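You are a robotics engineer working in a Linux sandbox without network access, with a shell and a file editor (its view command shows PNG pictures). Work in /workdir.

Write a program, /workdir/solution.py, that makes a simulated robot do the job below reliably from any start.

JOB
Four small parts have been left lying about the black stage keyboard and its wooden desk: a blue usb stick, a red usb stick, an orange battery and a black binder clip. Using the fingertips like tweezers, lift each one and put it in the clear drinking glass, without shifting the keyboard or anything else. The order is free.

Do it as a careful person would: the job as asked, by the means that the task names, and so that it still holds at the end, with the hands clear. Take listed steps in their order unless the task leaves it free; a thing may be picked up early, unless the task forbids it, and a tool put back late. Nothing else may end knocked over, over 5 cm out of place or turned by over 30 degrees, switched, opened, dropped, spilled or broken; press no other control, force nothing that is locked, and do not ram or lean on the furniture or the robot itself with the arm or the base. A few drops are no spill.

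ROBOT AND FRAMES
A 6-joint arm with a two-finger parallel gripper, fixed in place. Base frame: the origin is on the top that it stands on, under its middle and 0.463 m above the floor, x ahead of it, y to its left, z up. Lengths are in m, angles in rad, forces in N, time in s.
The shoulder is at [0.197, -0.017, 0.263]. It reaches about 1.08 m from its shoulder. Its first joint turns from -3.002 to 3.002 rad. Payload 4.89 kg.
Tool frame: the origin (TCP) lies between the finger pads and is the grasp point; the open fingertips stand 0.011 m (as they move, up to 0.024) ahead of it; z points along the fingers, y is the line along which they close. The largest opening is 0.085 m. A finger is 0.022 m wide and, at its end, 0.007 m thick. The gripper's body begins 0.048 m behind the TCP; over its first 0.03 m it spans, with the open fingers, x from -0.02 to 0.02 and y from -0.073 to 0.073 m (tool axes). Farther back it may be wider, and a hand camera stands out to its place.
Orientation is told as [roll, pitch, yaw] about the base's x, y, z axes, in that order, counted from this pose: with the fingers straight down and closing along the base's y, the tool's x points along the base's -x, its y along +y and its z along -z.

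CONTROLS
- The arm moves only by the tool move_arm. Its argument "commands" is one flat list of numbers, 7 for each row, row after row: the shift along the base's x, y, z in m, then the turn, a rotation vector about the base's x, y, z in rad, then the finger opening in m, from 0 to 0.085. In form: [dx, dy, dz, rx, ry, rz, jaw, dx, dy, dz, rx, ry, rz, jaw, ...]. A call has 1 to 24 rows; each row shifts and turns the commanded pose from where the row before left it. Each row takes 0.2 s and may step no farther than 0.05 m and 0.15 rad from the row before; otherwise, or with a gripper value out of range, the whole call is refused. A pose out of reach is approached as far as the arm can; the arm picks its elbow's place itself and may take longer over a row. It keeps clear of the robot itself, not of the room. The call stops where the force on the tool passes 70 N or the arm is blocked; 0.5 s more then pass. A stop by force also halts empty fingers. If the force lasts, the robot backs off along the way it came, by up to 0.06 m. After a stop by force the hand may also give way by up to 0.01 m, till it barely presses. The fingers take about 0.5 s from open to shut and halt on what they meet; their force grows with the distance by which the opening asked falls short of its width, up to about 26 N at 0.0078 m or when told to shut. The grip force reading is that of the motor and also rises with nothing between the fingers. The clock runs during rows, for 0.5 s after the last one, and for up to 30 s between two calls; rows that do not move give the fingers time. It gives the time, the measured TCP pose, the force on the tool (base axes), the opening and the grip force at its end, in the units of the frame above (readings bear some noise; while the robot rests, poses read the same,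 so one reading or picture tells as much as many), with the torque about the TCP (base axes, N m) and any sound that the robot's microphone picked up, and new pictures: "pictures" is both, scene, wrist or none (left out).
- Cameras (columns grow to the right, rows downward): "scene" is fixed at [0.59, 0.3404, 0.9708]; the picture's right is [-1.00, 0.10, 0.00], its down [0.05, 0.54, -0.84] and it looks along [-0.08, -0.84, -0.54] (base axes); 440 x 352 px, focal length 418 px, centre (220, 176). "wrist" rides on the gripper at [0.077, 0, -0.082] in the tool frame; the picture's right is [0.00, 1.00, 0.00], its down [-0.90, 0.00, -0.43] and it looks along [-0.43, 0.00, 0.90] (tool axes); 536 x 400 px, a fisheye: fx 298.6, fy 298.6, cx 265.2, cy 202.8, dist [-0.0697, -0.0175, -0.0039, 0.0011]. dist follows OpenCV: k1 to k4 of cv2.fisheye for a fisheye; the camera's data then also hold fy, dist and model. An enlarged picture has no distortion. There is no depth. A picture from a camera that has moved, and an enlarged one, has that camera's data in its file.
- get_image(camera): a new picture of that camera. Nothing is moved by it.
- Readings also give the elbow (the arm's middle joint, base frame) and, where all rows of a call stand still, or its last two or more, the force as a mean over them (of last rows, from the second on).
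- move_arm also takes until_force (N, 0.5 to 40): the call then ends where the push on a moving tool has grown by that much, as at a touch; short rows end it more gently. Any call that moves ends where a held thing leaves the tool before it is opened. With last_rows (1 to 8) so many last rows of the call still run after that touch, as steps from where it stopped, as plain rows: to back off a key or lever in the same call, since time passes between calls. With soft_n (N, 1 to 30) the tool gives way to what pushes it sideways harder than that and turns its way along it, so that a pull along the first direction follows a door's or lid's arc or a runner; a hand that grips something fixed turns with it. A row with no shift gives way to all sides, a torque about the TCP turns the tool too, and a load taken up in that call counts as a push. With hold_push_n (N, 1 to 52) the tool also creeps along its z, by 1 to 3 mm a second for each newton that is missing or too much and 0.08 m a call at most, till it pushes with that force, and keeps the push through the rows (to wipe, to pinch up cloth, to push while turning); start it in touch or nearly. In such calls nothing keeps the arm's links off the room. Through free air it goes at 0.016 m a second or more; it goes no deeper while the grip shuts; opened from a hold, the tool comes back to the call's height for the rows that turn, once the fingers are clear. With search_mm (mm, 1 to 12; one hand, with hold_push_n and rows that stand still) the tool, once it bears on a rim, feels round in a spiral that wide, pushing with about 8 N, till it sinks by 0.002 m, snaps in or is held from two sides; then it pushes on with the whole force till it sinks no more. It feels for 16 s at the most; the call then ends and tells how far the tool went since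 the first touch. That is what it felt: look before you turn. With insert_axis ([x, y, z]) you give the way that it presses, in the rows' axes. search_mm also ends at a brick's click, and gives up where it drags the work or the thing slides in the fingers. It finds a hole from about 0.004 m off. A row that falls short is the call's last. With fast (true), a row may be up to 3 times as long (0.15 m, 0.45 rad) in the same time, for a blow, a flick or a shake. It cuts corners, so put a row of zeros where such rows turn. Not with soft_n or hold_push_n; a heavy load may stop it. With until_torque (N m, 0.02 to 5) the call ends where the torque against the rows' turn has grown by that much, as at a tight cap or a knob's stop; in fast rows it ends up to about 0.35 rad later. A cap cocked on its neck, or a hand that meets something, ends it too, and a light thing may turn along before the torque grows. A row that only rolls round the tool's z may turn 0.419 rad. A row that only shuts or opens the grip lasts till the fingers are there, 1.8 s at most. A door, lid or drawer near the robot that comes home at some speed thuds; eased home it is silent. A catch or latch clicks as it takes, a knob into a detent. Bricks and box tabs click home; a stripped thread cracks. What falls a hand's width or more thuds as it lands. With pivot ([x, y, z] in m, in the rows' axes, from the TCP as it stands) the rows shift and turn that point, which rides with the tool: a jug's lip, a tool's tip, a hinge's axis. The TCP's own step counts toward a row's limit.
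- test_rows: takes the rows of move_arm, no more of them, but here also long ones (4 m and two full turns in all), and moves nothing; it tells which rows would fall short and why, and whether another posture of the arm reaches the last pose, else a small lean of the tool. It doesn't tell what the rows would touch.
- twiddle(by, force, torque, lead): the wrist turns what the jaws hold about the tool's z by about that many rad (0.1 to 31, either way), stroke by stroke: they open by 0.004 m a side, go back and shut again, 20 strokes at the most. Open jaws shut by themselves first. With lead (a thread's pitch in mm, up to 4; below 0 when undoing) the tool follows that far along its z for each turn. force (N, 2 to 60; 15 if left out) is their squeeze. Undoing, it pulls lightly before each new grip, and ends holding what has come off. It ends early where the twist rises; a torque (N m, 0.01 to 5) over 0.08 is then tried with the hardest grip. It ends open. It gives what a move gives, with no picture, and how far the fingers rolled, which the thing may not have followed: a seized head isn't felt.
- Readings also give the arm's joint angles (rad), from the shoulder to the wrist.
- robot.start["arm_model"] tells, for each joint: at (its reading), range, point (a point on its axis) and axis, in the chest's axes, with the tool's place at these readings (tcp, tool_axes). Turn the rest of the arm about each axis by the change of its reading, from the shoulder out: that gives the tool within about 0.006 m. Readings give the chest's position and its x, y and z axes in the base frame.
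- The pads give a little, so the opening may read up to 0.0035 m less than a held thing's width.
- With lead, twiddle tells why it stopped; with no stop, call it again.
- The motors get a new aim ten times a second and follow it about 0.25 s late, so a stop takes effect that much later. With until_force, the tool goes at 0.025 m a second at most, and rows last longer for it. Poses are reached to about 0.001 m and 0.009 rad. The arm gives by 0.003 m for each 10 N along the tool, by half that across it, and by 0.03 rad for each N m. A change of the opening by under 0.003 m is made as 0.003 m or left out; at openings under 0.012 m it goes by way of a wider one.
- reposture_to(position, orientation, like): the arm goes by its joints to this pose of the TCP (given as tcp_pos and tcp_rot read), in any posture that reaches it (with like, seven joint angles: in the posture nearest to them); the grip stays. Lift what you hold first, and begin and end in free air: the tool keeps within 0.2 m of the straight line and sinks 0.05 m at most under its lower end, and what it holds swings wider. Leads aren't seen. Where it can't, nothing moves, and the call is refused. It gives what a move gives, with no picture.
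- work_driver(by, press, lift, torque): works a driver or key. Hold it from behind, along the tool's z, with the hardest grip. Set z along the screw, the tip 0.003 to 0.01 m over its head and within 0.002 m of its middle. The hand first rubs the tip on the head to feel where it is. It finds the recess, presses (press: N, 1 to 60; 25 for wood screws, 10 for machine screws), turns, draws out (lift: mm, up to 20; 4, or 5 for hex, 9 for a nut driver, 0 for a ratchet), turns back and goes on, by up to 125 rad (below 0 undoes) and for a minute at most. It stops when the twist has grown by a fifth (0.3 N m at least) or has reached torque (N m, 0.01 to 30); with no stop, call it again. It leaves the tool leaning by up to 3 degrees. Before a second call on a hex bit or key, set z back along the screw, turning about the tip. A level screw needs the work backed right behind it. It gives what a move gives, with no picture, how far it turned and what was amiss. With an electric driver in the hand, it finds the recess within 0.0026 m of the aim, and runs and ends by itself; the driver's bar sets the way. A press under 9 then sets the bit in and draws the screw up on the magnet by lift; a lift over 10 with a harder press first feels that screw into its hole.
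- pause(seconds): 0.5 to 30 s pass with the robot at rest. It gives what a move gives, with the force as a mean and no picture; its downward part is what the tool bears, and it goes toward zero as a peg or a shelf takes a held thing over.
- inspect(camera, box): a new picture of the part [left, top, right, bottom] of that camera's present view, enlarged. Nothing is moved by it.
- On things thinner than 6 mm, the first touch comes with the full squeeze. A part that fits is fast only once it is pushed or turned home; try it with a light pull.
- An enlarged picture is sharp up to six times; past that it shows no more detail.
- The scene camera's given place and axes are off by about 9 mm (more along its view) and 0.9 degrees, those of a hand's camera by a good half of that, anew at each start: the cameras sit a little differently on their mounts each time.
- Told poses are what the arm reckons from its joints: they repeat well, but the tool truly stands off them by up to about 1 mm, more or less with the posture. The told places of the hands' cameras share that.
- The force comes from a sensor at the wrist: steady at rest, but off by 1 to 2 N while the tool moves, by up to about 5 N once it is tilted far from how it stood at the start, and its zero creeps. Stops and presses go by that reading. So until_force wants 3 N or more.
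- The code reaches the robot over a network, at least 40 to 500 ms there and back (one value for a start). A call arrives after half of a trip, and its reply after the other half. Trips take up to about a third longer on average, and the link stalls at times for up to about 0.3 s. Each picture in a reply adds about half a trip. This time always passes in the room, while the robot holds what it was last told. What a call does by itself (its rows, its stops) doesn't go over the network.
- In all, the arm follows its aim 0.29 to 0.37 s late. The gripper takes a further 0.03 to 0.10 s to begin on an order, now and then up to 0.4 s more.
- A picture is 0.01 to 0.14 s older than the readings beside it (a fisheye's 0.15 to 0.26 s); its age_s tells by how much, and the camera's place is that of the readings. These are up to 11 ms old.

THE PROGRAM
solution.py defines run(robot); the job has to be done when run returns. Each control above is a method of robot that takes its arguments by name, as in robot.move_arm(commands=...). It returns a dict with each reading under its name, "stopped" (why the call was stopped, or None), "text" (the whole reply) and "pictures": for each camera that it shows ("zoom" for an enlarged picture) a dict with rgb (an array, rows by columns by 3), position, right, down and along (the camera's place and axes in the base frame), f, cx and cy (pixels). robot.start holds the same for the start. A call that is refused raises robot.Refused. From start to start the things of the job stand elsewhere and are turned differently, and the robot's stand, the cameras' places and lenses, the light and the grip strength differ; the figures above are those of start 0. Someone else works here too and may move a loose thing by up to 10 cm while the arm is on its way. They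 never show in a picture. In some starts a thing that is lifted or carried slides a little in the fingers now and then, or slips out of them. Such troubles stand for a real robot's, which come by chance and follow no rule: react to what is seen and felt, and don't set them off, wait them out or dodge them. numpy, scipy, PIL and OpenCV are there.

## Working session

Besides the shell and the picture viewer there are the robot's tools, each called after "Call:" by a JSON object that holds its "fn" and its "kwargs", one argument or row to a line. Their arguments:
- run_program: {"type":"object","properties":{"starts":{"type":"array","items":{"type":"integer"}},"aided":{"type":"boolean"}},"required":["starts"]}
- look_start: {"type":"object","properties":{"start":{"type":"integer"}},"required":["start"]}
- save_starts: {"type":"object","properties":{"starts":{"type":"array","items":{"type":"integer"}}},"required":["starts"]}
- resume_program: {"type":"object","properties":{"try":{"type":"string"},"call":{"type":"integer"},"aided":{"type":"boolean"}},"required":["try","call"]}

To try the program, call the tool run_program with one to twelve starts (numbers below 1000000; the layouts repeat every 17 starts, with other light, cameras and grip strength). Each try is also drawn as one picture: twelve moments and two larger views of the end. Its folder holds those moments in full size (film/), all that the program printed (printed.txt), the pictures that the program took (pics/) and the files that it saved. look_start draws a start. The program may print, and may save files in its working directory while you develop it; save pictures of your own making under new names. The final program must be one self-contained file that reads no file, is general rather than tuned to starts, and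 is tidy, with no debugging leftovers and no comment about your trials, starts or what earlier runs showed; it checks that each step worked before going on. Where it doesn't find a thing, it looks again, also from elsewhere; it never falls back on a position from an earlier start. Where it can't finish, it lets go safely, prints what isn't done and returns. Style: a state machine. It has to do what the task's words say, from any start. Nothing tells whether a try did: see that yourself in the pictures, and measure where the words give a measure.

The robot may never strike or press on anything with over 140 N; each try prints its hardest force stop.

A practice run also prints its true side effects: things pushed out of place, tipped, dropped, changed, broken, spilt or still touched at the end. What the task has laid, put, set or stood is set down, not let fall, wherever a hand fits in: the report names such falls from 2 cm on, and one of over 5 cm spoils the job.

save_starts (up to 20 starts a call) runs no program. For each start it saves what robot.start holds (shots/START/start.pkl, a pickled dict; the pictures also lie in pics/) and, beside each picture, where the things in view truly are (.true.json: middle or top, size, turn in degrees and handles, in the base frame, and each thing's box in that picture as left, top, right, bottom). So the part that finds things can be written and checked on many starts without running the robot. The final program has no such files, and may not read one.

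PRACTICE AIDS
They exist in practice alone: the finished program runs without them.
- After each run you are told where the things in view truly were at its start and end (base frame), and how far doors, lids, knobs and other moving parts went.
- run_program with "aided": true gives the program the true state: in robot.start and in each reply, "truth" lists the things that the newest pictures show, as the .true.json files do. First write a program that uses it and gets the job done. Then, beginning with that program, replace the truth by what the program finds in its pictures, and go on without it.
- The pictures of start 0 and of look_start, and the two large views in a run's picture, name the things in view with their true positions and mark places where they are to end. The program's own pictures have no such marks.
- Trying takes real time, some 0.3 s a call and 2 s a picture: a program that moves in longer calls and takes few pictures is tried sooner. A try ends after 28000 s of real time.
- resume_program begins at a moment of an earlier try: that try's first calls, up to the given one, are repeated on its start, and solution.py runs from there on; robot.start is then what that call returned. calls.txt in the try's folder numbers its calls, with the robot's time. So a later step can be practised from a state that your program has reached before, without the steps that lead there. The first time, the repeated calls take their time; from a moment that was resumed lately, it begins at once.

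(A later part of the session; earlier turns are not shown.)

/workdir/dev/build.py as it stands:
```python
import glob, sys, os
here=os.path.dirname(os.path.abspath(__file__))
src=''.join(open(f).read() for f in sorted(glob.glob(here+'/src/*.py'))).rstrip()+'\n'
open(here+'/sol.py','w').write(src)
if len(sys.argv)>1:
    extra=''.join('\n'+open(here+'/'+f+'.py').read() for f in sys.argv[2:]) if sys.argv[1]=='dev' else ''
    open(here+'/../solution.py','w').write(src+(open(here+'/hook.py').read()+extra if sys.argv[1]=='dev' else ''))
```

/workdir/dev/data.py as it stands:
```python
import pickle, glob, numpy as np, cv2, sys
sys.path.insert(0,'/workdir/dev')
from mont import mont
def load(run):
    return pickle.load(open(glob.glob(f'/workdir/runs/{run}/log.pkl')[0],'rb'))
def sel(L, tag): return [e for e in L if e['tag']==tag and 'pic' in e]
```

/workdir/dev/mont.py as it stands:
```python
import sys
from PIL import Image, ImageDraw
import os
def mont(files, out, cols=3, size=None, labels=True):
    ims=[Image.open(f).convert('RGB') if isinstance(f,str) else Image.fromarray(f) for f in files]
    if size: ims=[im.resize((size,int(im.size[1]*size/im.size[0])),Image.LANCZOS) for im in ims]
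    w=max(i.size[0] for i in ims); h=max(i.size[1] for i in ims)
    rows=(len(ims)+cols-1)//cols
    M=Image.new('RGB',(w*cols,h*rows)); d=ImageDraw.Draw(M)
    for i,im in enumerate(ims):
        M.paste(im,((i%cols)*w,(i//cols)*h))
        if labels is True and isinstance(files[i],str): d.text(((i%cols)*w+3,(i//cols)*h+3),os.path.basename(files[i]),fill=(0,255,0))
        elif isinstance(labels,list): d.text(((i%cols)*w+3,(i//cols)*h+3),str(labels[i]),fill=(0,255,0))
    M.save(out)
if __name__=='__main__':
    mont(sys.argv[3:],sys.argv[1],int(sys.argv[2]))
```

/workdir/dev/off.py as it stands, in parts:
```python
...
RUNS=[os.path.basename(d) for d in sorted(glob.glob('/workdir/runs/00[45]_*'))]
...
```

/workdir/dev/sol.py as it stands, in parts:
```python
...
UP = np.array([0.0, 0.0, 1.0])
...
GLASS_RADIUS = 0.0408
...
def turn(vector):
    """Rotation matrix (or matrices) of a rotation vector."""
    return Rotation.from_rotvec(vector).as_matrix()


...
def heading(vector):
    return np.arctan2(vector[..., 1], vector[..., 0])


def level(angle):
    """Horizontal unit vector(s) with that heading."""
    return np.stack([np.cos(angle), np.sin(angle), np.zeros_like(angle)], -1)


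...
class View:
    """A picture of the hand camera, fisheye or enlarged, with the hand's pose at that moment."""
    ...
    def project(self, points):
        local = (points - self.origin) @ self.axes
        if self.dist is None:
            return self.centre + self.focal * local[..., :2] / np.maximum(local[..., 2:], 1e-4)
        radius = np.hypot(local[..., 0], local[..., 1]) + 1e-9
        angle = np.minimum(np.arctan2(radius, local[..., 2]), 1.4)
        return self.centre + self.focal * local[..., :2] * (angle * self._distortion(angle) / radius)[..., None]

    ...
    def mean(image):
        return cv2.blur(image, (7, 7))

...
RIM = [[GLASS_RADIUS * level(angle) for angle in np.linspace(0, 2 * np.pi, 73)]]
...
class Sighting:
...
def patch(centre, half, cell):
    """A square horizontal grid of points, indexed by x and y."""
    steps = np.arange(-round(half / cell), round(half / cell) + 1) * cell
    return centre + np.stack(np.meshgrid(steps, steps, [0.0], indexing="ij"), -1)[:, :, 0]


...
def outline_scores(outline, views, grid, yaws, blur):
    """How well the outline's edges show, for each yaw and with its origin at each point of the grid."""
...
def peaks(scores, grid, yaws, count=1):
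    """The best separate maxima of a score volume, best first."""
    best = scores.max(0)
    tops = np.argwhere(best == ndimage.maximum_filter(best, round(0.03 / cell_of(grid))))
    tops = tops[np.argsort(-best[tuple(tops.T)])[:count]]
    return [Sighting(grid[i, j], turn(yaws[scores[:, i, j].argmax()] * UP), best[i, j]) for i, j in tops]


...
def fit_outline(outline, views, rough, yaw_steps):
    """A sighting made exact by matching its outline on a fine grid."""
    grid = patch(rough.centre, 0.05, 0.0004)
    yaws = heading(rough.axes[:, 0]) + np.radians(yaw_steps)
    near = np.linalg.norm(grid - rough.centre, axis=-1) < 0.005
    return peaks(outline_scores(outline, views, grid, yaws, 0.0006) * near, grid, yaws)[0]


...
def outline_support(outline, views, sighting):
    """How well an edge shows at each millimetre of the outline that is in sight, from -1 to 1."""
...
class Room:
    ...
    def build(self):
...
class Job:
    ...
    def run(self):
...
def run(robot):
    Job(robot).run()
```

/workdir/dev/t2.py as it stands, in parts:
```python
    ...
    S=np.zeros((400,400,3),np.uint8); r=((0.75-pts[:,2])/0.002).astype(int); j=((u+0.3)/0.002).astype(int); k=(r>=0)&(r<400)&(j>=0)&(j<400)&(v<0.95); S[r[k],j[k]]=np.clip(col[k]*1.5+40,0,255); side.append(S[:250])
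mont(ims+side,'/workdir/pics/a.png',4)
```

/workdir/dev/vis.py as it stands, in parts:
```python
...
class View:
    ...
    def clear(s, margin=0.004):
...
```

View /workdir/runs/009_start6/film.png

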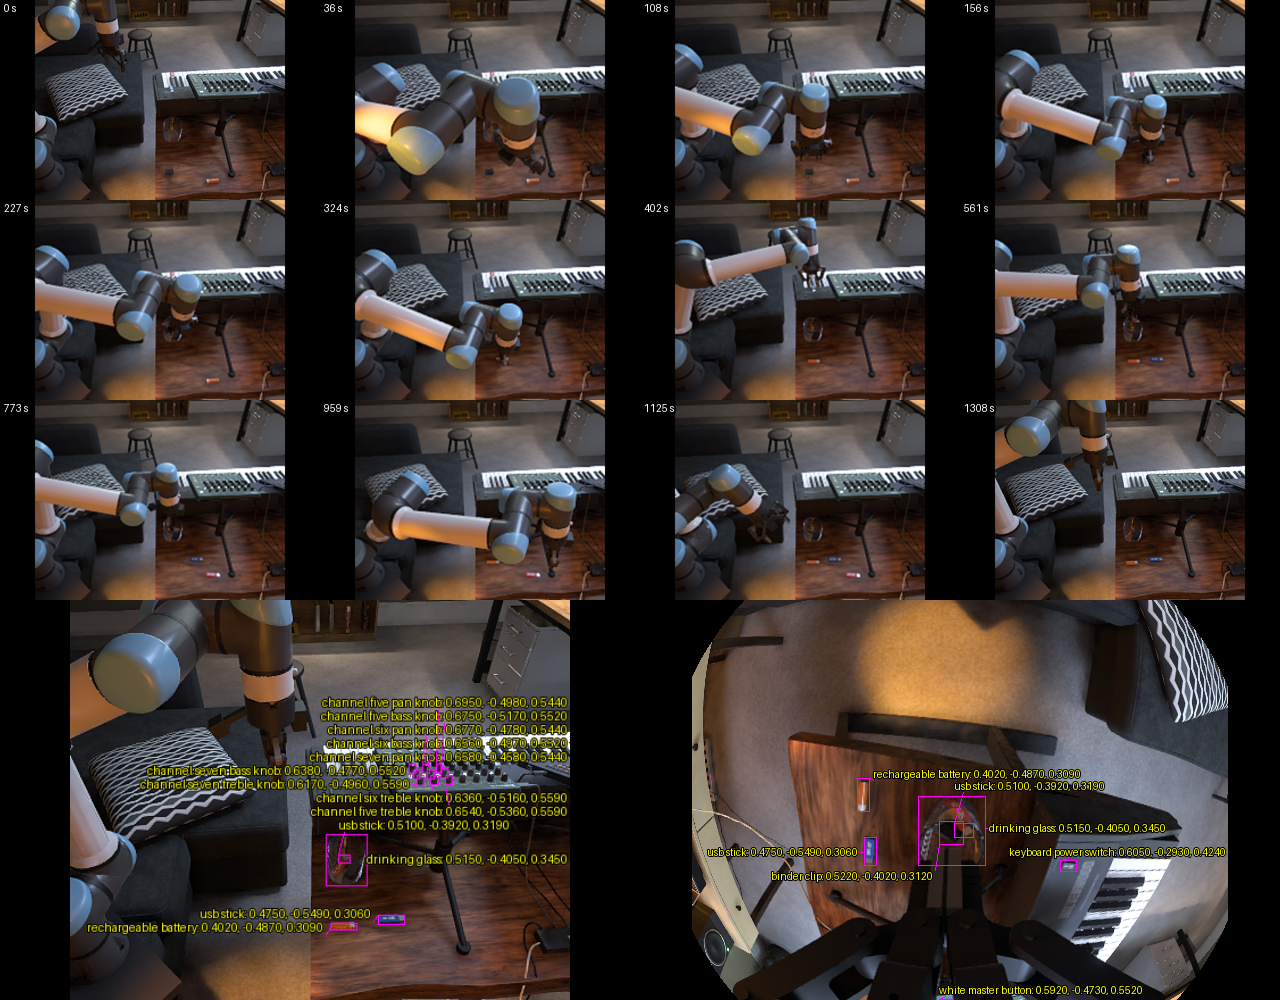

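```bash
cd /workdir && cat > dev/o2.py <<'EOF'
import subprocess, sys, os, glob, pickle, time
subprocess.run([sys.executable,'/workdir/dev/build.py'])
import numpy as np, cv2, sol
from sol import *
from mont import mont
np.set_printoptions(suppress=True,linewidth=200,precision=4)
def load(n):
    d=glob.glob(f'/workdir/runs/{n}*')[0]
    return pickle.load(open(d+'/log2.pkl','rb'))
def mk(e,m=None): return View(e['pic'],e['pose'],e['w'],e['mount'] if m is None else m)
def draw(v,pts,col=(0,255,0),img=None):
    img=v.rgb.copy() if img is None else img
    for p in v.project(np.array(pts)): cv2.circle(img,tuple(int(x) for x in np.clip(p,-9999,9999)),1,col,-1)
    return img
def dim(v,img=None):
    img=v.rgb.copy() if img is None else img
    c,_=cv2.findContours(v.clear,cv2.RETR_LIST,cv2.CHAIN_APPROX_NONE); cv2.drawContours(img,c,-1,(255,0,255),1); return img
EOF
cat > dev/t14.py <<'EOF'
from o2 import *
D=load('009'); L=D['log']
g=np.array([0.514,-0.405,0.387])
ims=[]
for k in (26,27,51,52):
    v=mk(L[k]); ims.append(dim(v,draw(v,g+np.array(RIM[0])[::2])))
    grid=patch(g,0.075,0.0015)
    for r in peaks(outline_scores(RIM,[v],grid,[0.0],0.0015),grid,[0.0],2):
        e=fit_outline(RIM,[v],r,[0.0]); s=outline_support(RIM,[v],e)
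        print(k,r.centre,r.score,e.centre,len(s),np.percentile(s,22) if len(s) else None)
mont(ims,'/workdir/pics/a.png',2)
EOF
cd dev && python t14.py; sed -n 170,184p ../runs/009_start6/trace.txt | cut -c1-200; sed -n 222,232p ../runs/009_start6/trace.txt | cut -c1-200;  sed -n 604,614p ../runs/009_start6/trace.txt | cut -c1-200
```

```text
26 [ 0.511 -0.402  0.387] 0.4133041 [ 0.5126 -0.4032  0.387 ] 176 0.4136472362814084
26 [ 0.487  -0.4095  0.387 ] 0.22990954 [ 0.4862 -0.4095  0.387 ] 219 -0.012256276903948185
27 [ 0.49   -0.3735  0.387 ] 0.16051109 [ 0.4876 -0.3763  0.387 ] 169 -0.021192484730613782
27 [ 0.4915 -0.4035  0.387 ] 0.13744769 [ 0.4943 -0.4051  0.387 ] 159 0.012236212922441819
51 [ 0.5155 -0.4035  0.387 ] 0.35955995 [ 0.5147 -0.4035  0.387 ] 172 0.4176863457660647
51 [ 0.493  -0.3795  0.387 ] 0.1745077 [ 0.4918 -0.3819  0.387 ] 222 -0.005202342220918478
52 [ 0.4975 -0.3795  0.387 ] 0.15596654 [ 0.4975 -0.3799  0.387 ] 143 -0.004770491548395327
52 [ 0.514 -0.396  0.387] 0.13555923 [ 0.5096 -0.394   0.387 ] 125 -0.06607932449148031
[364.2 c178 r657]    plan_grasp  pinch [ 0.6744 -0.2707  0.4474 -0.0847 -0.0616  0.6283] aside [0.0566 0.0411 0.    ] 0.1s
[364.2 c178 r657]    plan_route  [ 0.5121 -0.3861  0.4719 -0.1187 -0.0605 -0.455 ] [ 0.6174 -0.2897  0.5019 -0.0354  0.03    0.2451] 0.2s
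[368.4 c180 r664]    find_rim [71] None 0.2s
[370.8 c183 r670]    find_rim [73] None 0.2s
[370.8 c184 r671]    spot [72] ([ 0.6719 -0.2748  0.4242] [ 0.  0. 48.] 0.32) 0.1s
[370.8 c184 r671]    spot [74] ([ 0.6711 -0.2756  0.4242] [ 0.  0. 48.] 0.29) 0.1s
[370.8 c184 r672]    measure [72, 74] ([ 0.6722 -0.2746  0.4201] [   1.3   -5.9 -135.2] 1.00) 0.5s
[370.8 c184 r672]    plan_grasp  pinch [ 0.6703 -0.2722  0.4433 -0.1625 -0.0174  0.7884] aside [0.0494 0.0491 0.    ] 0.1s
[373.8 c185 r676] == pinch blue USB stick [ 0.6691 -0.2639  0.4937 -0.1591 -0.0194  0.7812] w 0.0316
[375.9 c186 r678]    feel True err mm [ 0.3  0.7 -0.   0.1  1.5  2.2] z 0.4713 F [-0.9, 0.6, -0.2]
[375.9 c188 r680]    spot [76] ([ 0.6706 -0.2762  0.4201] [ 0.  0. 48.] 0.32) 0.2s
[379.0 c189 r685]    feel True err mm [-0.2 -0.8 -0.3  0.1  1.5  2.2] z 0.447 F [-1.1, 0.8, -0.2]
[381.0 c190 r687]    feel True err mm [-0.1 -0.3  0.8  0.1  1.5  2.2] z 0.4441 F [-0.7, 0.8, -0.6]
[385.5 c192 r697]    EXC Setback("the fingers didn't close on the blue USB stick as they should")
[385.5 c192 r697] == recover blue USB stick [ 0.6704 -0.2721  0.4463 -0.1582 -0.0201  0.7902] w 0.032
[454.6 c228 r789]    find_rim [90] None 0.2s
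[457.0 c231 r792]    find_rim [92] None 0.1s
[457.0 c232 r793]    spot [91] ([ 0.4738 -0.5471  0.3042] [  0.   0. 132.] 0.47) 0.1s
[457.0 c232 r793]    spot [93] ([ 0.473  -0.5471  0.3042] [  0.   0. 132.] 0.49) 0.1s
[457.0 c232 r794]    measure [91, 93] ([ 0.4738 -0.5485  0.3065] [ -0.6   0.2 130.5] 0.82) 0.5s
[457.0 c232 r794]    plan_grasp  pinch [ 0.4726 -0.5469  0.3268  0.     -0.     -4.0063] aside [-0.0596  0.0083  0.    ] 0.0s
[459.9 c233 r795] == pinch blue USB stick [ 0.4725 -0.5467  0.4295 -0.0026  0.003  -4.0042] w 0.0324
[464.0 c234 r799]    feel True err mm [ 0.3 -0.2  0.1 -2.6  3.   2.1] z 0.3549 F [-1.1, -0.3, -0.7]
[464.0 c236 r801]    spot [95] ([ 0.4138 -0.4885  0.3065] [0. 0. 0.] 0.01) 0.1s
[464.0 c236 r801]    EXC Setback('the blue USB stick has been moved')
[464.0 c236 r801] == recover blue USB stick [ 0.4729 -0.5471  0.3549 -0.0026  0.003  -4.0042] w 0.0324
[1105.2 c576 r1518]    find_rim [229] [ 0.5163 -0.4072  0.3867] 0.1s
[1107.5 c579 r1521]    find_rim [231] [ 0.5158 -0.4051  0.3867] 0.1s
[1107.5 c580 r1523]    spot [230] ([ 0.4059 -0.4877  0.3042] [  0.   0. 132.] 0.36) 0.1s
[1107.5 c580 r1523]    spot [232] ([ 0.4059 -0.4909  0.3042] [  0.   0. 132.] 0.30) 0.1s
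[1107.5 c580 r1523]    measure [230, 232] ([ 0.4029 -0.4858  0.3115] [ -0.    0.7 -50.5] 0.98) 0.4s
[1107.5 c580 r1523]    plan_grasp  pinch [ 0.4022 -0.4849  0.3269  0.     -0.     -0.8818] aside [-0.0023 -0.0602  0.    ] 0.0s
[1110.0 c581 r1524] == pinch battery [ 0.4018 -0.4852  0.4301 -0.0035  0.001  -0.882 ] w 0.0216
[1114.4 c582 r1527]    feel True err mm [-0.3 -0.6 -0.5 -3.5  1.  -0.2] z 0.3544 F [0.3, 1.0, -0.1]
[1114.4 c584 r1528]    spot [234] ([ 0.4045 -0.4906  0.3115] [  0.   0. 108.] 0.23) 0.1s
[1114.4 c584 r1528]    EXC Setback('the battery has been moved')
[1114.4 c584 r1528] == recover battery [ 0.4019 -0.4855  0.3544 -0.0035  0.001  -0.882 ] w 0.0216
```

View /workdir/pics/a.png

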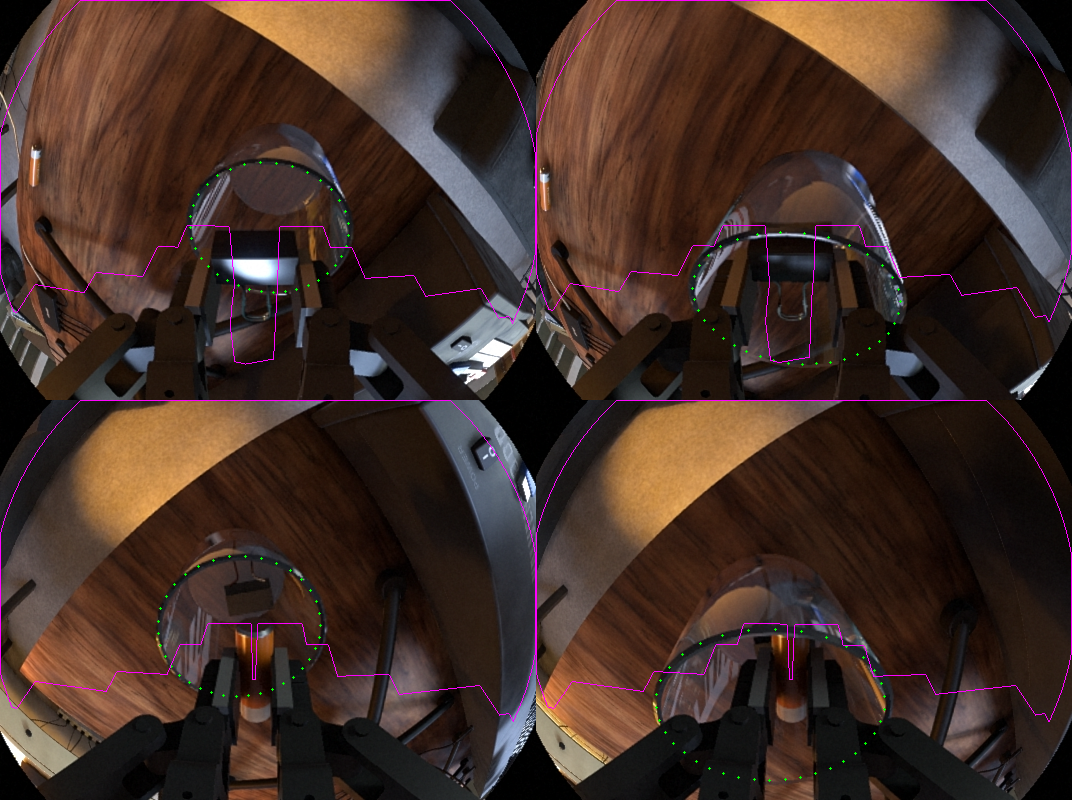

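```bash
cd /workdir && sed -n 188,194p runs/009_start6/calls.txt | cut -c1-300; sed -n 184,200p runs/009_start6/trace.txt | cut -c1-200; sed -n 232,250p runs/009_start6/trace.txt | cut -c1-200; cat > dev/t15.py <<'EOF'
from o2 import *
D=load('009'); L=D['log']
ims=[dim(mk(L[k])) for k in (74,76,80,93,95,234)]
mont(ims,'/workdir/pics/a.png',3,size=420)
EOF
cd dev && python t15.py
```

```text
188 376.2 s inspect
189 379.0 s move_arm
190 381.0 s move_arm
191 383.1 s move_arm
192 385.5 s move_arm
193 387.5 s move_arm
194 389.3 s move_arm
[385.5 c192 r697] == recover blue USB stick [ 0.6704 -0.2721  0.4463 -0.1582 -0.0201  0.7902] w 0.032
[387.5 c193 r699] == choose blue USB stick [ 0.6692 -0.2643  0.4909 -0.1688 -0.0191  0.7891] w 0.032
[387.5 c193 r699] == aim blue USB stick [ 0.6692 -0.2643  0.4909 -0.1688 -0.0191  0.7891] w 0.032
[387.5 c193 r699]    plan_grasp  pinch [ 0.6728 -0.2697  0.4443 -0.2613  0.0814  0.7868] aside [0.0487 0.0474 0.    ] 0.1s
[389.3 c195 r703]    find_rim [77] None 0.2s
[391.7 c198 r709]    find_rim [79] None 0.2s
[391.7 c199 r711]    spot [78] ([ 0.6826 -0.2802  0.4201] [ 0.  0. 48.] 0.31) 0.1s
[391.7 c199 r711]    spot [80] ([ 0.681  -0.2818  0.4201] [ 0.  0. 48.] 0.31) 0.1s
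[391.7 c199 r711]    measure [78, 80] ([ 0.6819 -0.2805  0.4192] [   0.6   -6.3 -137. ] 0.98) 0.5s
[391.7 c199 r711]    plan_grasp  pinch [ 0.683  -0.2757  0.4434 -0.2548  0.1028  0.7564] aside [0.05   0.0458 0.    ] 0.0s
[394.6 c200 r713] == pinch blue USB stick [ 0.6873 -0.2619  0.4932 -0.254   0.1018  0.7576] w 0.032
[396.8 c201 r716]    feel True err mm [ 0.4 -0.6 -0.1 -4.6  6.3  1.6] z 0.4713 F [-0.8, 1.0, -0.6]
[396.8 c203 r718]    spot [82] ([ 0.6811 -0.2821  0.4192] [ 0.  0. 48.] 0.33) 0.2s
[399.9 c204 r722]    feel True err mm [0.1 0.2 0.4 2.1 0.2 1.9] z 0.4478 F [-0.6, 0.5, -0.1]
[402.1 c205 r725]    feel True err mm [ 0.4 -0.2  0.3  3.2  2.7 -8.1] z 0.4437 F [0.1, 1.2, -1.2]
[405.8 c207 r733] == carry blue USB stick [ 0.6882 -0.2619  0.4925 -0.2556  0.1002  0.7588] w 0.018
[405.8 c207 r734]    plan_insertion  [ 0.5133 -0.4042  0.4406 -0.06   -0.1039  0.052 ] [ 0.5167 -0.4061  0.3759 -0.06   -0.1039  0.052 ] 0.3s
[464.0 c236 r801] == recover blue USB stick [ 0.4729 -0.5471  0.3549 -0.0026  0.003  -4.0042] w 0.0324
[466.8 c237 r802] == choose blue USB stick [ 0.4721 -0.5474  0.4298  0.0017 -0.0051 -4.0042] w 0.0324
[466.8 c237 r802] == search blue USB stick [ 0.4721 -0.5474  0.4298  0.0017 -0.0051 -4.0042] w 0.0324
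[466.8 c237 r802]    plan_view  [ 0.4385 -0.5206  0.5192  0.      0.     -3.8083] 0.0s
[468.6 c240 r805]    plan_view  [ 0.3684 -0.4506  0.4711 -0.3536 -0.3536 -3.8083] 0.0s
[471.4 c243 r809]    find_rim [96, 98] [ 0.516  -0.4033  0.3867] 0.1s
[471.4 c243 r809]    spot [97, 99] ([ 0.4998 -0.6445  0.3042] [  0.   0. 132.] 0.39) ([ 0.4738 -0.3505  0.3042] [ 0.  0. 96.] 0.02) 0.1s
[471.4 c243 r809] == aim blue USB stick [ 0.3682 -0.4507  0.4712 -0.3562 -0.3551 -3.808 ] w 0.0852
[471.4 c243 r809]    plan_grasp  pinch [ 0.498  -0.6424  0.3289 -0.2075 -0.1869 -3.9794] aside [0.0008 0.0589 0.    ] 0.0s
[474.7 c245 r813]    find_rim [100] None 0.1s
[477.0 c248 r817]    find_rim [102] None 0.1s
[477.0 c249 r818]    spot [101] ([ 0.4982 -0.6445  0.3042] [  0.   0. 132.] 0.50) 0.1s
[477.0 c249 r818]    spot [103] ([ 0.4974 -0.6429  0.3042] [  0.   0. 132.] 0.50) 0.1s
[477.0 c249 r818]    measure [101, 103] ([ 0.4981 -0.6437  0.3057] [  0.5  -0.6 130.3] 1.00) 0.4s
[477.0 c249 r818]    plan_grasp  pinch [ 0.4963 -0.6416  0.3289 -0.213  -0.1806 -4.0089] aside [0.0025 0.0589 0.    ] 0.1s
[479.8 c250 r820] == pinch blue USB stick [ 0.477  -0.6191  0.4327 -0.2224 -0.1815 -4.0109] w 0.0264
[484.2 c251 r823]    feel True err mm [ 0.2  0.7  0.7  3.  -1.6 -2.7] z 0.3576 F [-0.4, 0.2, -0.1]
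[484.2 c253 r825]    spot [105] ([ 0.4981 -0.6429  0.3057] [  0.   0. 132.] 0.51) 0.1s
[487.3 c254 r827]    feel True err mm [ 0.2  0.2 -0.3  3.  -1.6 -2.7] z 0.3326 F [-0.8, 0.4, 0.2]
```

View /workdir/pics/a.png

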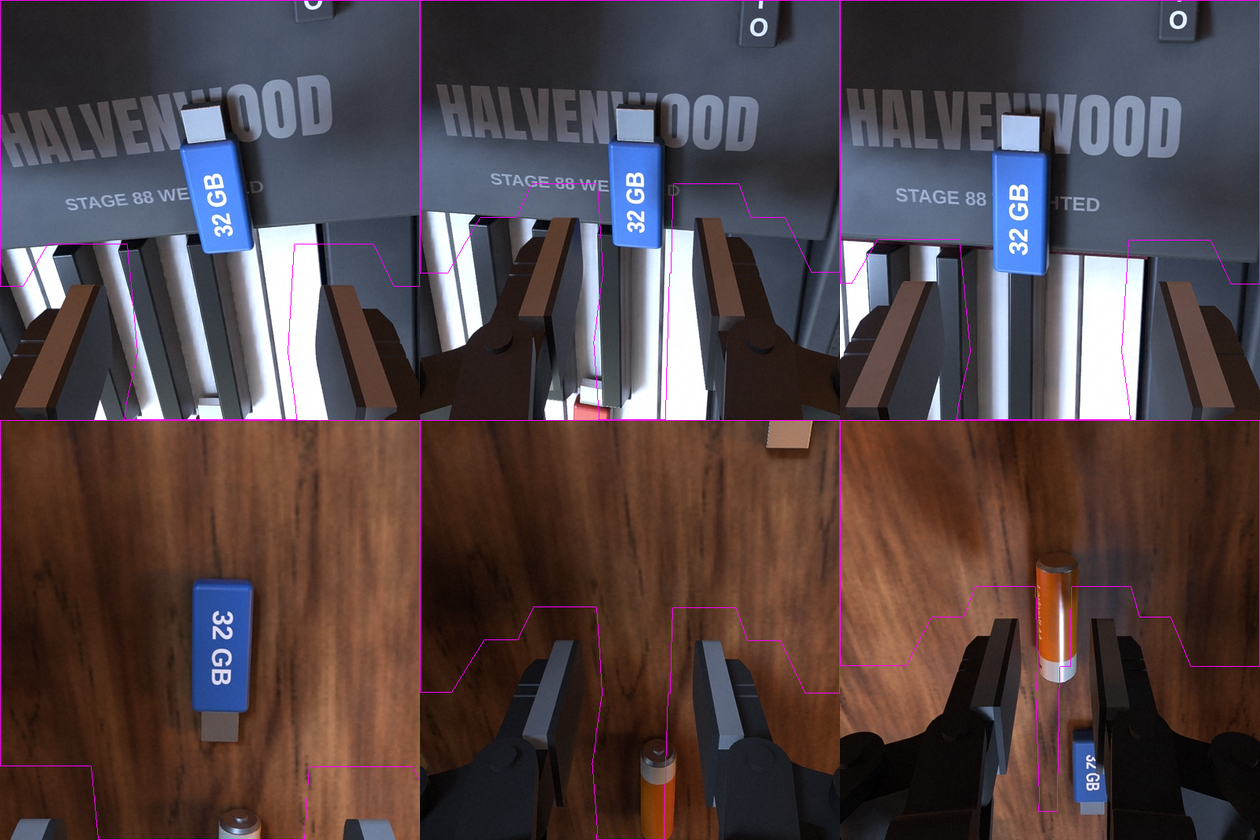

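```bash
cd /workdir && cat dev/base.py | head -70; grep -n "blue\|lean\|tilt" dev/gather2.py | head -20; grep "feel True" runs/009_start6/trace.txt | sed 's/.*err mm \[//; s/\].*//' | python -c "
import sys,numpy as np
a=np.array([[float(x) for x in l.split()] for l in sys.stdin]); print(len(a),a.mean(0).round(2),a.std(0).round(2),np.abs(a).max(0))"
```

```text
import numpy as np, cv2, pickle
from scipy.spatial.transform import Rotation as Rot
R0 = np.diag([-1., 1., -1.])
def Rof(rpy): return Rot.from_euler('xyz', rpy).as_matrix() @ R0
def Ryaw(yaw, tilt=0.0, roll=0.0):
    return Rot.from_euler('xyz', [roll, tilt, yaw]).as_matrix() @ R0
class Arm:
    def __init__(s, robot):
        s.r = robot; s.last = robot.start; s.jaw = 0.085; s.log = []
    @property
    def p(s): return np.array(s.last['tcp_pos'])
    @property
    def R(s): return Rof(s.last['tcp_rot'])
    def go(s, p=None, R=None, jaw=None, step=0.045, pictures=None, hold=0, **kw):
        p = s.p if p is None else np.array(p, float)
        R = s.R if R is None else R
        if jaw is not None: s.jaw = jaw
        d = p - s.p; w = Rot.from_matrix(R @ s.R.T).as_rotvec()
        n = max(1, int(np.ceil(max(np.linalg.norm(d) / step, np.linalg.norm(w) / 0.14))))
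        rows = [list(d / n) + list(w / n) + [s.jaw]] * n + [[0] * 6 + [s.jaw]] * hold
        while rows:
            part, rows = rows[:24], rows[24:]
            k = dict(kw)
            if pictures and not rows: k['pictures'] = pictures
            s.last = s.r.move_arm(commands=[float(x) for r in part for x in r], **k)
            if s.last['stopped']:
                print('stopped', s.last['stopped']); break
        return s.last
    def keep(s, reply, tag):
        for c, pic in reply['pictures'].items():
            s.log.append(dict(tag=tag, cam=c, pic=pic, p=s.p, R=s.R, w=s.last['grip_width']))
    def save(s): pickle.dump(s.log, open('log.pkl', 'wb'))
def project(pic, P):
    P = np.atleast_2d(P) - np.array(pic['position'])
    x, y, z = P @ np.array(pic['right']), P @ np.array(pic['down']), P @ np.array(pic['along'])
    if 'dist' in pic:
        r = np.hypot(x, y); t = np.arctan2(r, z); k = pic['dist']
        td = t * (1 + k[0] * t**2 + k[1] * t**4 + k[2] * t**6 + k[3] * t**8)
        return np.stack([pic['cx'] + pic['f'] * td * x / r, pic['cy'] + pic['fy'] * td * y / r], -1)
    return np.stack([pic['cx'] + pic['f'] * x / z, pic['cy'] + pic['f'] * y / z], -1)
5:def Ryaw(yaw, tilt=0.0, roll=0.0):
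6:    return Rot.from_euler('xyz', [roll, tilt, yaw]).as_matrix() @ R0
53:                if len(sticks) == 2: n = 'blue' if t is sticks[0] else 'red'
54:                else: n = min(('blue', 'red'), key=lambda k: np.linalg.norm(np.array(t['centre']) - (a.p if k == held[0] else th[k]['centre'])))
56:                print('MOVED', n, reply['time'] if 'time' in reply else a.last['time'], th[n]['centre'], th[n]['yaw'], '->', t['centre'], t['yaw'], t['tilt'], 'tcp', a.p)
59:                if np.linalg.norm(rel - rel0.setdefault(n, rel)) > 0.0016: rel0[n] = rel; print('   slid', n, a.last['time'], rel.round(4), t['tilt'], 'w', a.last['grip_width'], a.last['finger_force'])
83:    def Rout(az, lean, spin): return Ryaw(az, -lean) @ Rot.from_rotvec([0, 0, spin]).as_matrix()
91:    for spin, lean, back, z in ((2.2, 0.2, 0.08, 0.63), (1.1, 0.0, 0.08, 0.61), (0, -0.15, 0.06, 0.60), (-0.9, 0.0, 0.08, 0.60)):
92:        view([D[0] - back * np.cos(az), D[1] - back * np.sin(az), z], Rout(az, lean, spin), 'calib')
105:    C0 = C('battery'); B0 = C('blue')
106:    for n, w in (('clip', 0.032), ('battery', 0.014), ('blue', 0.018), ('red', 0.018)):
118:            elif n in ('blue', 'red'): q = B0 + 0.05 * np.array([-1, 1, 0]) / 2**.5
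142:        G = G + (Rg @ a.R.T @ (0.003 * np.array([np.cos(-np.pi / 4), np.sin(-np.pi / 4), 0]))) * (1 if n in ('red', 'blue') else 0)
102 [ 0.03 -0.02  0.11 -0.34 -0.1  -0.26] [0.49 0.51 0.45 3.   3.44 3.22] [1.5 1.3 1.3 7.1 9.8 8.2]
```

```bash
cd /workdir && sed -n 128,165p dev/gather2.py | cut -c1-220; cat > dev/t16.py <<'EOF'
from off import *
for n in RUNS:
    L=load(n); out=[]
    for e in L:
        if e.get('truth') and e['tag'].startswith('clip'):
            g=[t for t in e['truth'] if 'glass' in t['name']]
            if g: out.append((e['tag'],np.round(g[0]['centre'],4),e['p'].round(4),e['w']))
    print(n,*out[-3:],sep='\n   ')
L=load(RUNS[0]); print([ (t['name'],t['centre']) for t in L[2]['truth'] if 'usb' in t['name']]); print(set(e['tag'] for e in L))
EOF
cd dev && python t16.py 2>&1 | tail -40
```

```text
        go(np.array([c[0], c[1], H]) + (0.06 * side if n != 'clip' else 0.06 * fw), R, hold=2); zoom(c, 0.05, n + ' Bz')
        go([c[0], c[1], H], R, jaw=w + 0.014)
        z = foot + 0.002 + tip(w)
        go([c[0], c[1], z + 0.03], R, hold=2); zoom(c, 0.045, n + ' Cz')
        c2, _, _ = pose()
        if np.linalg.norm(c2 - c) > 0.004: continue
        go([c[0], c[1], z], R, step=0.005, until_force=4)
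        go(jaw=0, hold=3); held[0] = n; rel0.pop(n, 0)
        keep(robot.get_image(camera='wrist'), n + ' shut')
        view([c[0], c[1], H], R, n + ' lifted')
        if a.last['grip_width'] < 0.005: print('LOST', n); held[0] = None; keep(robot.get_image(camera='scene'), 'lost'); continue
        G = C('glass'); via(H)
        view([G[0], G[1], H], Rg, n + ' overglass'); G = C('glass')
        if a.last['grip_width'] < 0.005: print('LOST', n); held[0] = None; keep(robot.get_image(camera='scene'), 'lost'); continue
        G = G + (Rg @ a.R.T @ (0.003 * np.array([np.cos(-np.pi / 4), np.sin(-np.pi / 4), 0]))) * (1 if n in ('red', 'blue') else 0)
        view([G[0], G[1], rim + tip(w) + 0.02], Rg, n + ' atrim')
        if a.last['grip_width'] < 0.005: print('LOST', n); held[0] = None; keep(robot.get_image(camera='scene'), 'lost'); continue
        go([G[0], G[1], rim - 0.015], Rg, step=0.005, until_force=3)
        go(jaw=w + 0.004, hold=3); held[0] = None; done.add(n)
        view([G[0], G[1], 0.45], Rg, n + ' out')
        break
    a.save()
Traceback (most recent call last):
  File "/workdir/dev/t16.py", line 6, in <module>
    g=[t for t in e['truth'] if 'glass' in t['name']]
                                           ~^^^^^^^^
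TypeError: string indices must be integers, not 'str'
```

```bash
cd /workdir && cat > dev/t16.py <<'EOF'
from off import *
for n in RUNS:
    L=load(n); out=[]
    for e in L:
        if e.get('truth') and e['tag'] in ('clip atrim','clip out'):
            out.append((np.round(e['truth']['glass']['centre'],4)))
    t=L[6]['truth']
    print(n,*out[-2:],[ (np.round(t[k]['centre'],4)) for k in ('blue','red','battery') if k in t])
EOF
cd dev && python t16.py 2>&1 | tail -40
```

```text
004_start1 [ 0.455 -0.429  0.345] [ 0.455 -0.429  0.345] [array([ 0.673, -0.275,  0.419]), array([ 0.79 , -0.194,  0.401]), array([ 0.438, -0.651,  0.309])]
004_start2 [ 0.528 -0.385  0.345] [ 0.528 -0.385  0.345] [array([ 0.673, -0.275,  0.419]), array([ 0.79 , -0.194,  0.401]), array([ 0.438, -0.651,  0.309])]
004_start3 [ 0.419 -0.426  0.345] [ 0.419 -0.426  0.345] [array([ 0.637, -0.31 ,  0.419]), array([ 0.754, -0.229,  0.401]), array([ 0.403, -0.686,  0.309])]
004_start4 [ 0.504 -0.347  0.345] [ 0.504 -0.347  0.345] [array([ 0.673, -0.275,  0.419]), array([ 0.79 , -0.194,  0.401]), array([ 0.438, -0.651,  0.309])]
004_start5 [ 0.489 -0.473  0.345] [ 0.489 -0.473  0.345] [array([ 0.673, -0.346,  0.419]), array([ 0.79 , -0.264,  0.401]), array([ 0.438, -0.721,  0.309])]
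004_start7 [ 0.454 -0.468  0.345] [ 0.454 -0.468  0.345] [array([ 0.673, -0.346,  0.419]), array([ 0.79 , -0.264,  0.401]), array([ 0.438, -0.721,  0.309])]
005_start10 [ 0.436 -0.482  0.345] [ 0.436 -0.482  0.345] [array([ 0.673, -0.346,  0.419]), array([ 0.79 , -0.264,  0.401]), array([ 0.438, -0.721,  0.309])]
005_start13 [ 0.489 -0.398  0.345] [ 0.489 -0.398  0.345] [array([ 0.673, -0.275,  0.419]), array([ 0.79 , -0.194,  0.401]), array([ 0.438, -0.651,  0.309])]
005_start14 [ 0.535 -0.358  0.345] [ 0.535 -0.358  0.345] [array([ 0.673, -0.275,  0.419]), array([ 0.79 , -0.194,  0.401]), array([ 0.438, -0.651,  0.309])]
005_start15 [ 0.499 -0.39   0.345] [ 0.499 -0.39   0.345] [array([ 0.673, -0.275,  0.419]), array([ 0.79 , -0.194,  0.401]), array([ 0.438, -0.651,  0.309])]
005_start19 [ 0.528 -0.385  0.345] [ 0.528 -0.385  0.345] [array([ 0.673, -0.275,  0.419]), array([ 0.79 , -0.194,  0.401]), array([ 0.438, -0.651,  0.309])]
005_start6 [ 0.514 -0.405  0.345] [ 0.514 -0.405  0.345] [array([ 0.673, -0.275,  0.419]), array([ 0.79 , -0.194,  0.401]), array([ 0.438, -0.651,  0.309])]
005_start8 [ 0.52  -0.524  0.345] [ 0.52  -0.524  0.345] [array([ 0.673, -0.275,  0.419]), array([ 0.79 , -0.194,  0.401]), array([ 0.438, -0.651,  0.309])]
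005_start9 [ 0.402 -0.503  0.345] [ 0.402 -0.503  0.345] [array([ 0.673, -0.275,  0.419]), array([ 0.79 , -0.194,  0.401]), array([ 0.438, -0.651,  0.309])]
```

```bash
cd /workdir && cat > dev/t17.py <<'EOF'
from o2 import *
D=load('009'); L=D['log']
g=np.array([0.5145,-0.405,0.3867])
ARC=[[GLASS_RADIUS*level(a) for a in np.radians(np.arange(-70,71,5))]]
rng=np.random.default_rng(0)
pos=[];neg=[]
def sc(v,g):
    e=fit_outline(ARC,[v],Sighting(g,turn(heading(v.origin-g)*UP),0),[0.0]); s=outline_support(ARC,[v],e)
    return e.score,np.percentile(s,22) if len(s) else -1,len(s)
for k,e in enumerate(L):
    if e['tag'].startswith('insert'):
        v=mk(e); v.clear[:]=255
        pos.append(sc(v,g))
        for _ in range(5):
            d=level(rng.uniform(0,6.3))*rng.uniform(0.02,0.1); v2=mk(e); v2.clear[:]=255; v2.origin=v2.origin+d
            neg.append(sc(v2,g))
pos=np.array(pos);neg=np.array(neg)
print(pos.T.round(2)); print(np.sort(neg[:,0])[-8:],np.sort(neg[:,1])[-8:])
EOF
cd dev && python t17.py 2>&1 | tail -40
```

```text
[[  0.67   0.67   0.62   0.54   0.53   0.44   0.47   0.6    0.55   0.56   0.55   0.44   0.46   0.49   0.49   0.48   0.48   0.47   0.48   0.38   0.41   0.48   0.47   0.41   0.4    0.5    0.51   0.58
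    0.61   0.57]
 [  0.46   0.41   0.35   0.29   0.26   0.24   0.27   0.41   0.3    0.3    0.31   0.22   0.26   0.27   0.26   0.26   0.26   0.2    0.24   0.14   0.18   0.25   0.24   0.19   0.13   0.26   0.27   0.35
    0.37   0.33]
 [112.   112.   112.   112.   112.   112.   112.   112.   112.   112.   112.   112.   112.   112.   112.   112.   112.   112.   112.   112.   112.   112.   112.   112.   112.   112.   112.   112.
  112.   112.  ]]
[0.2532 0.2542 0.2781 0.2871 0.2962 0.2979 0.2997 0.3151] [0.0238 0.0255 0.0317 0.0408 0.0468 0.0489 0.0564 0.0832]
```

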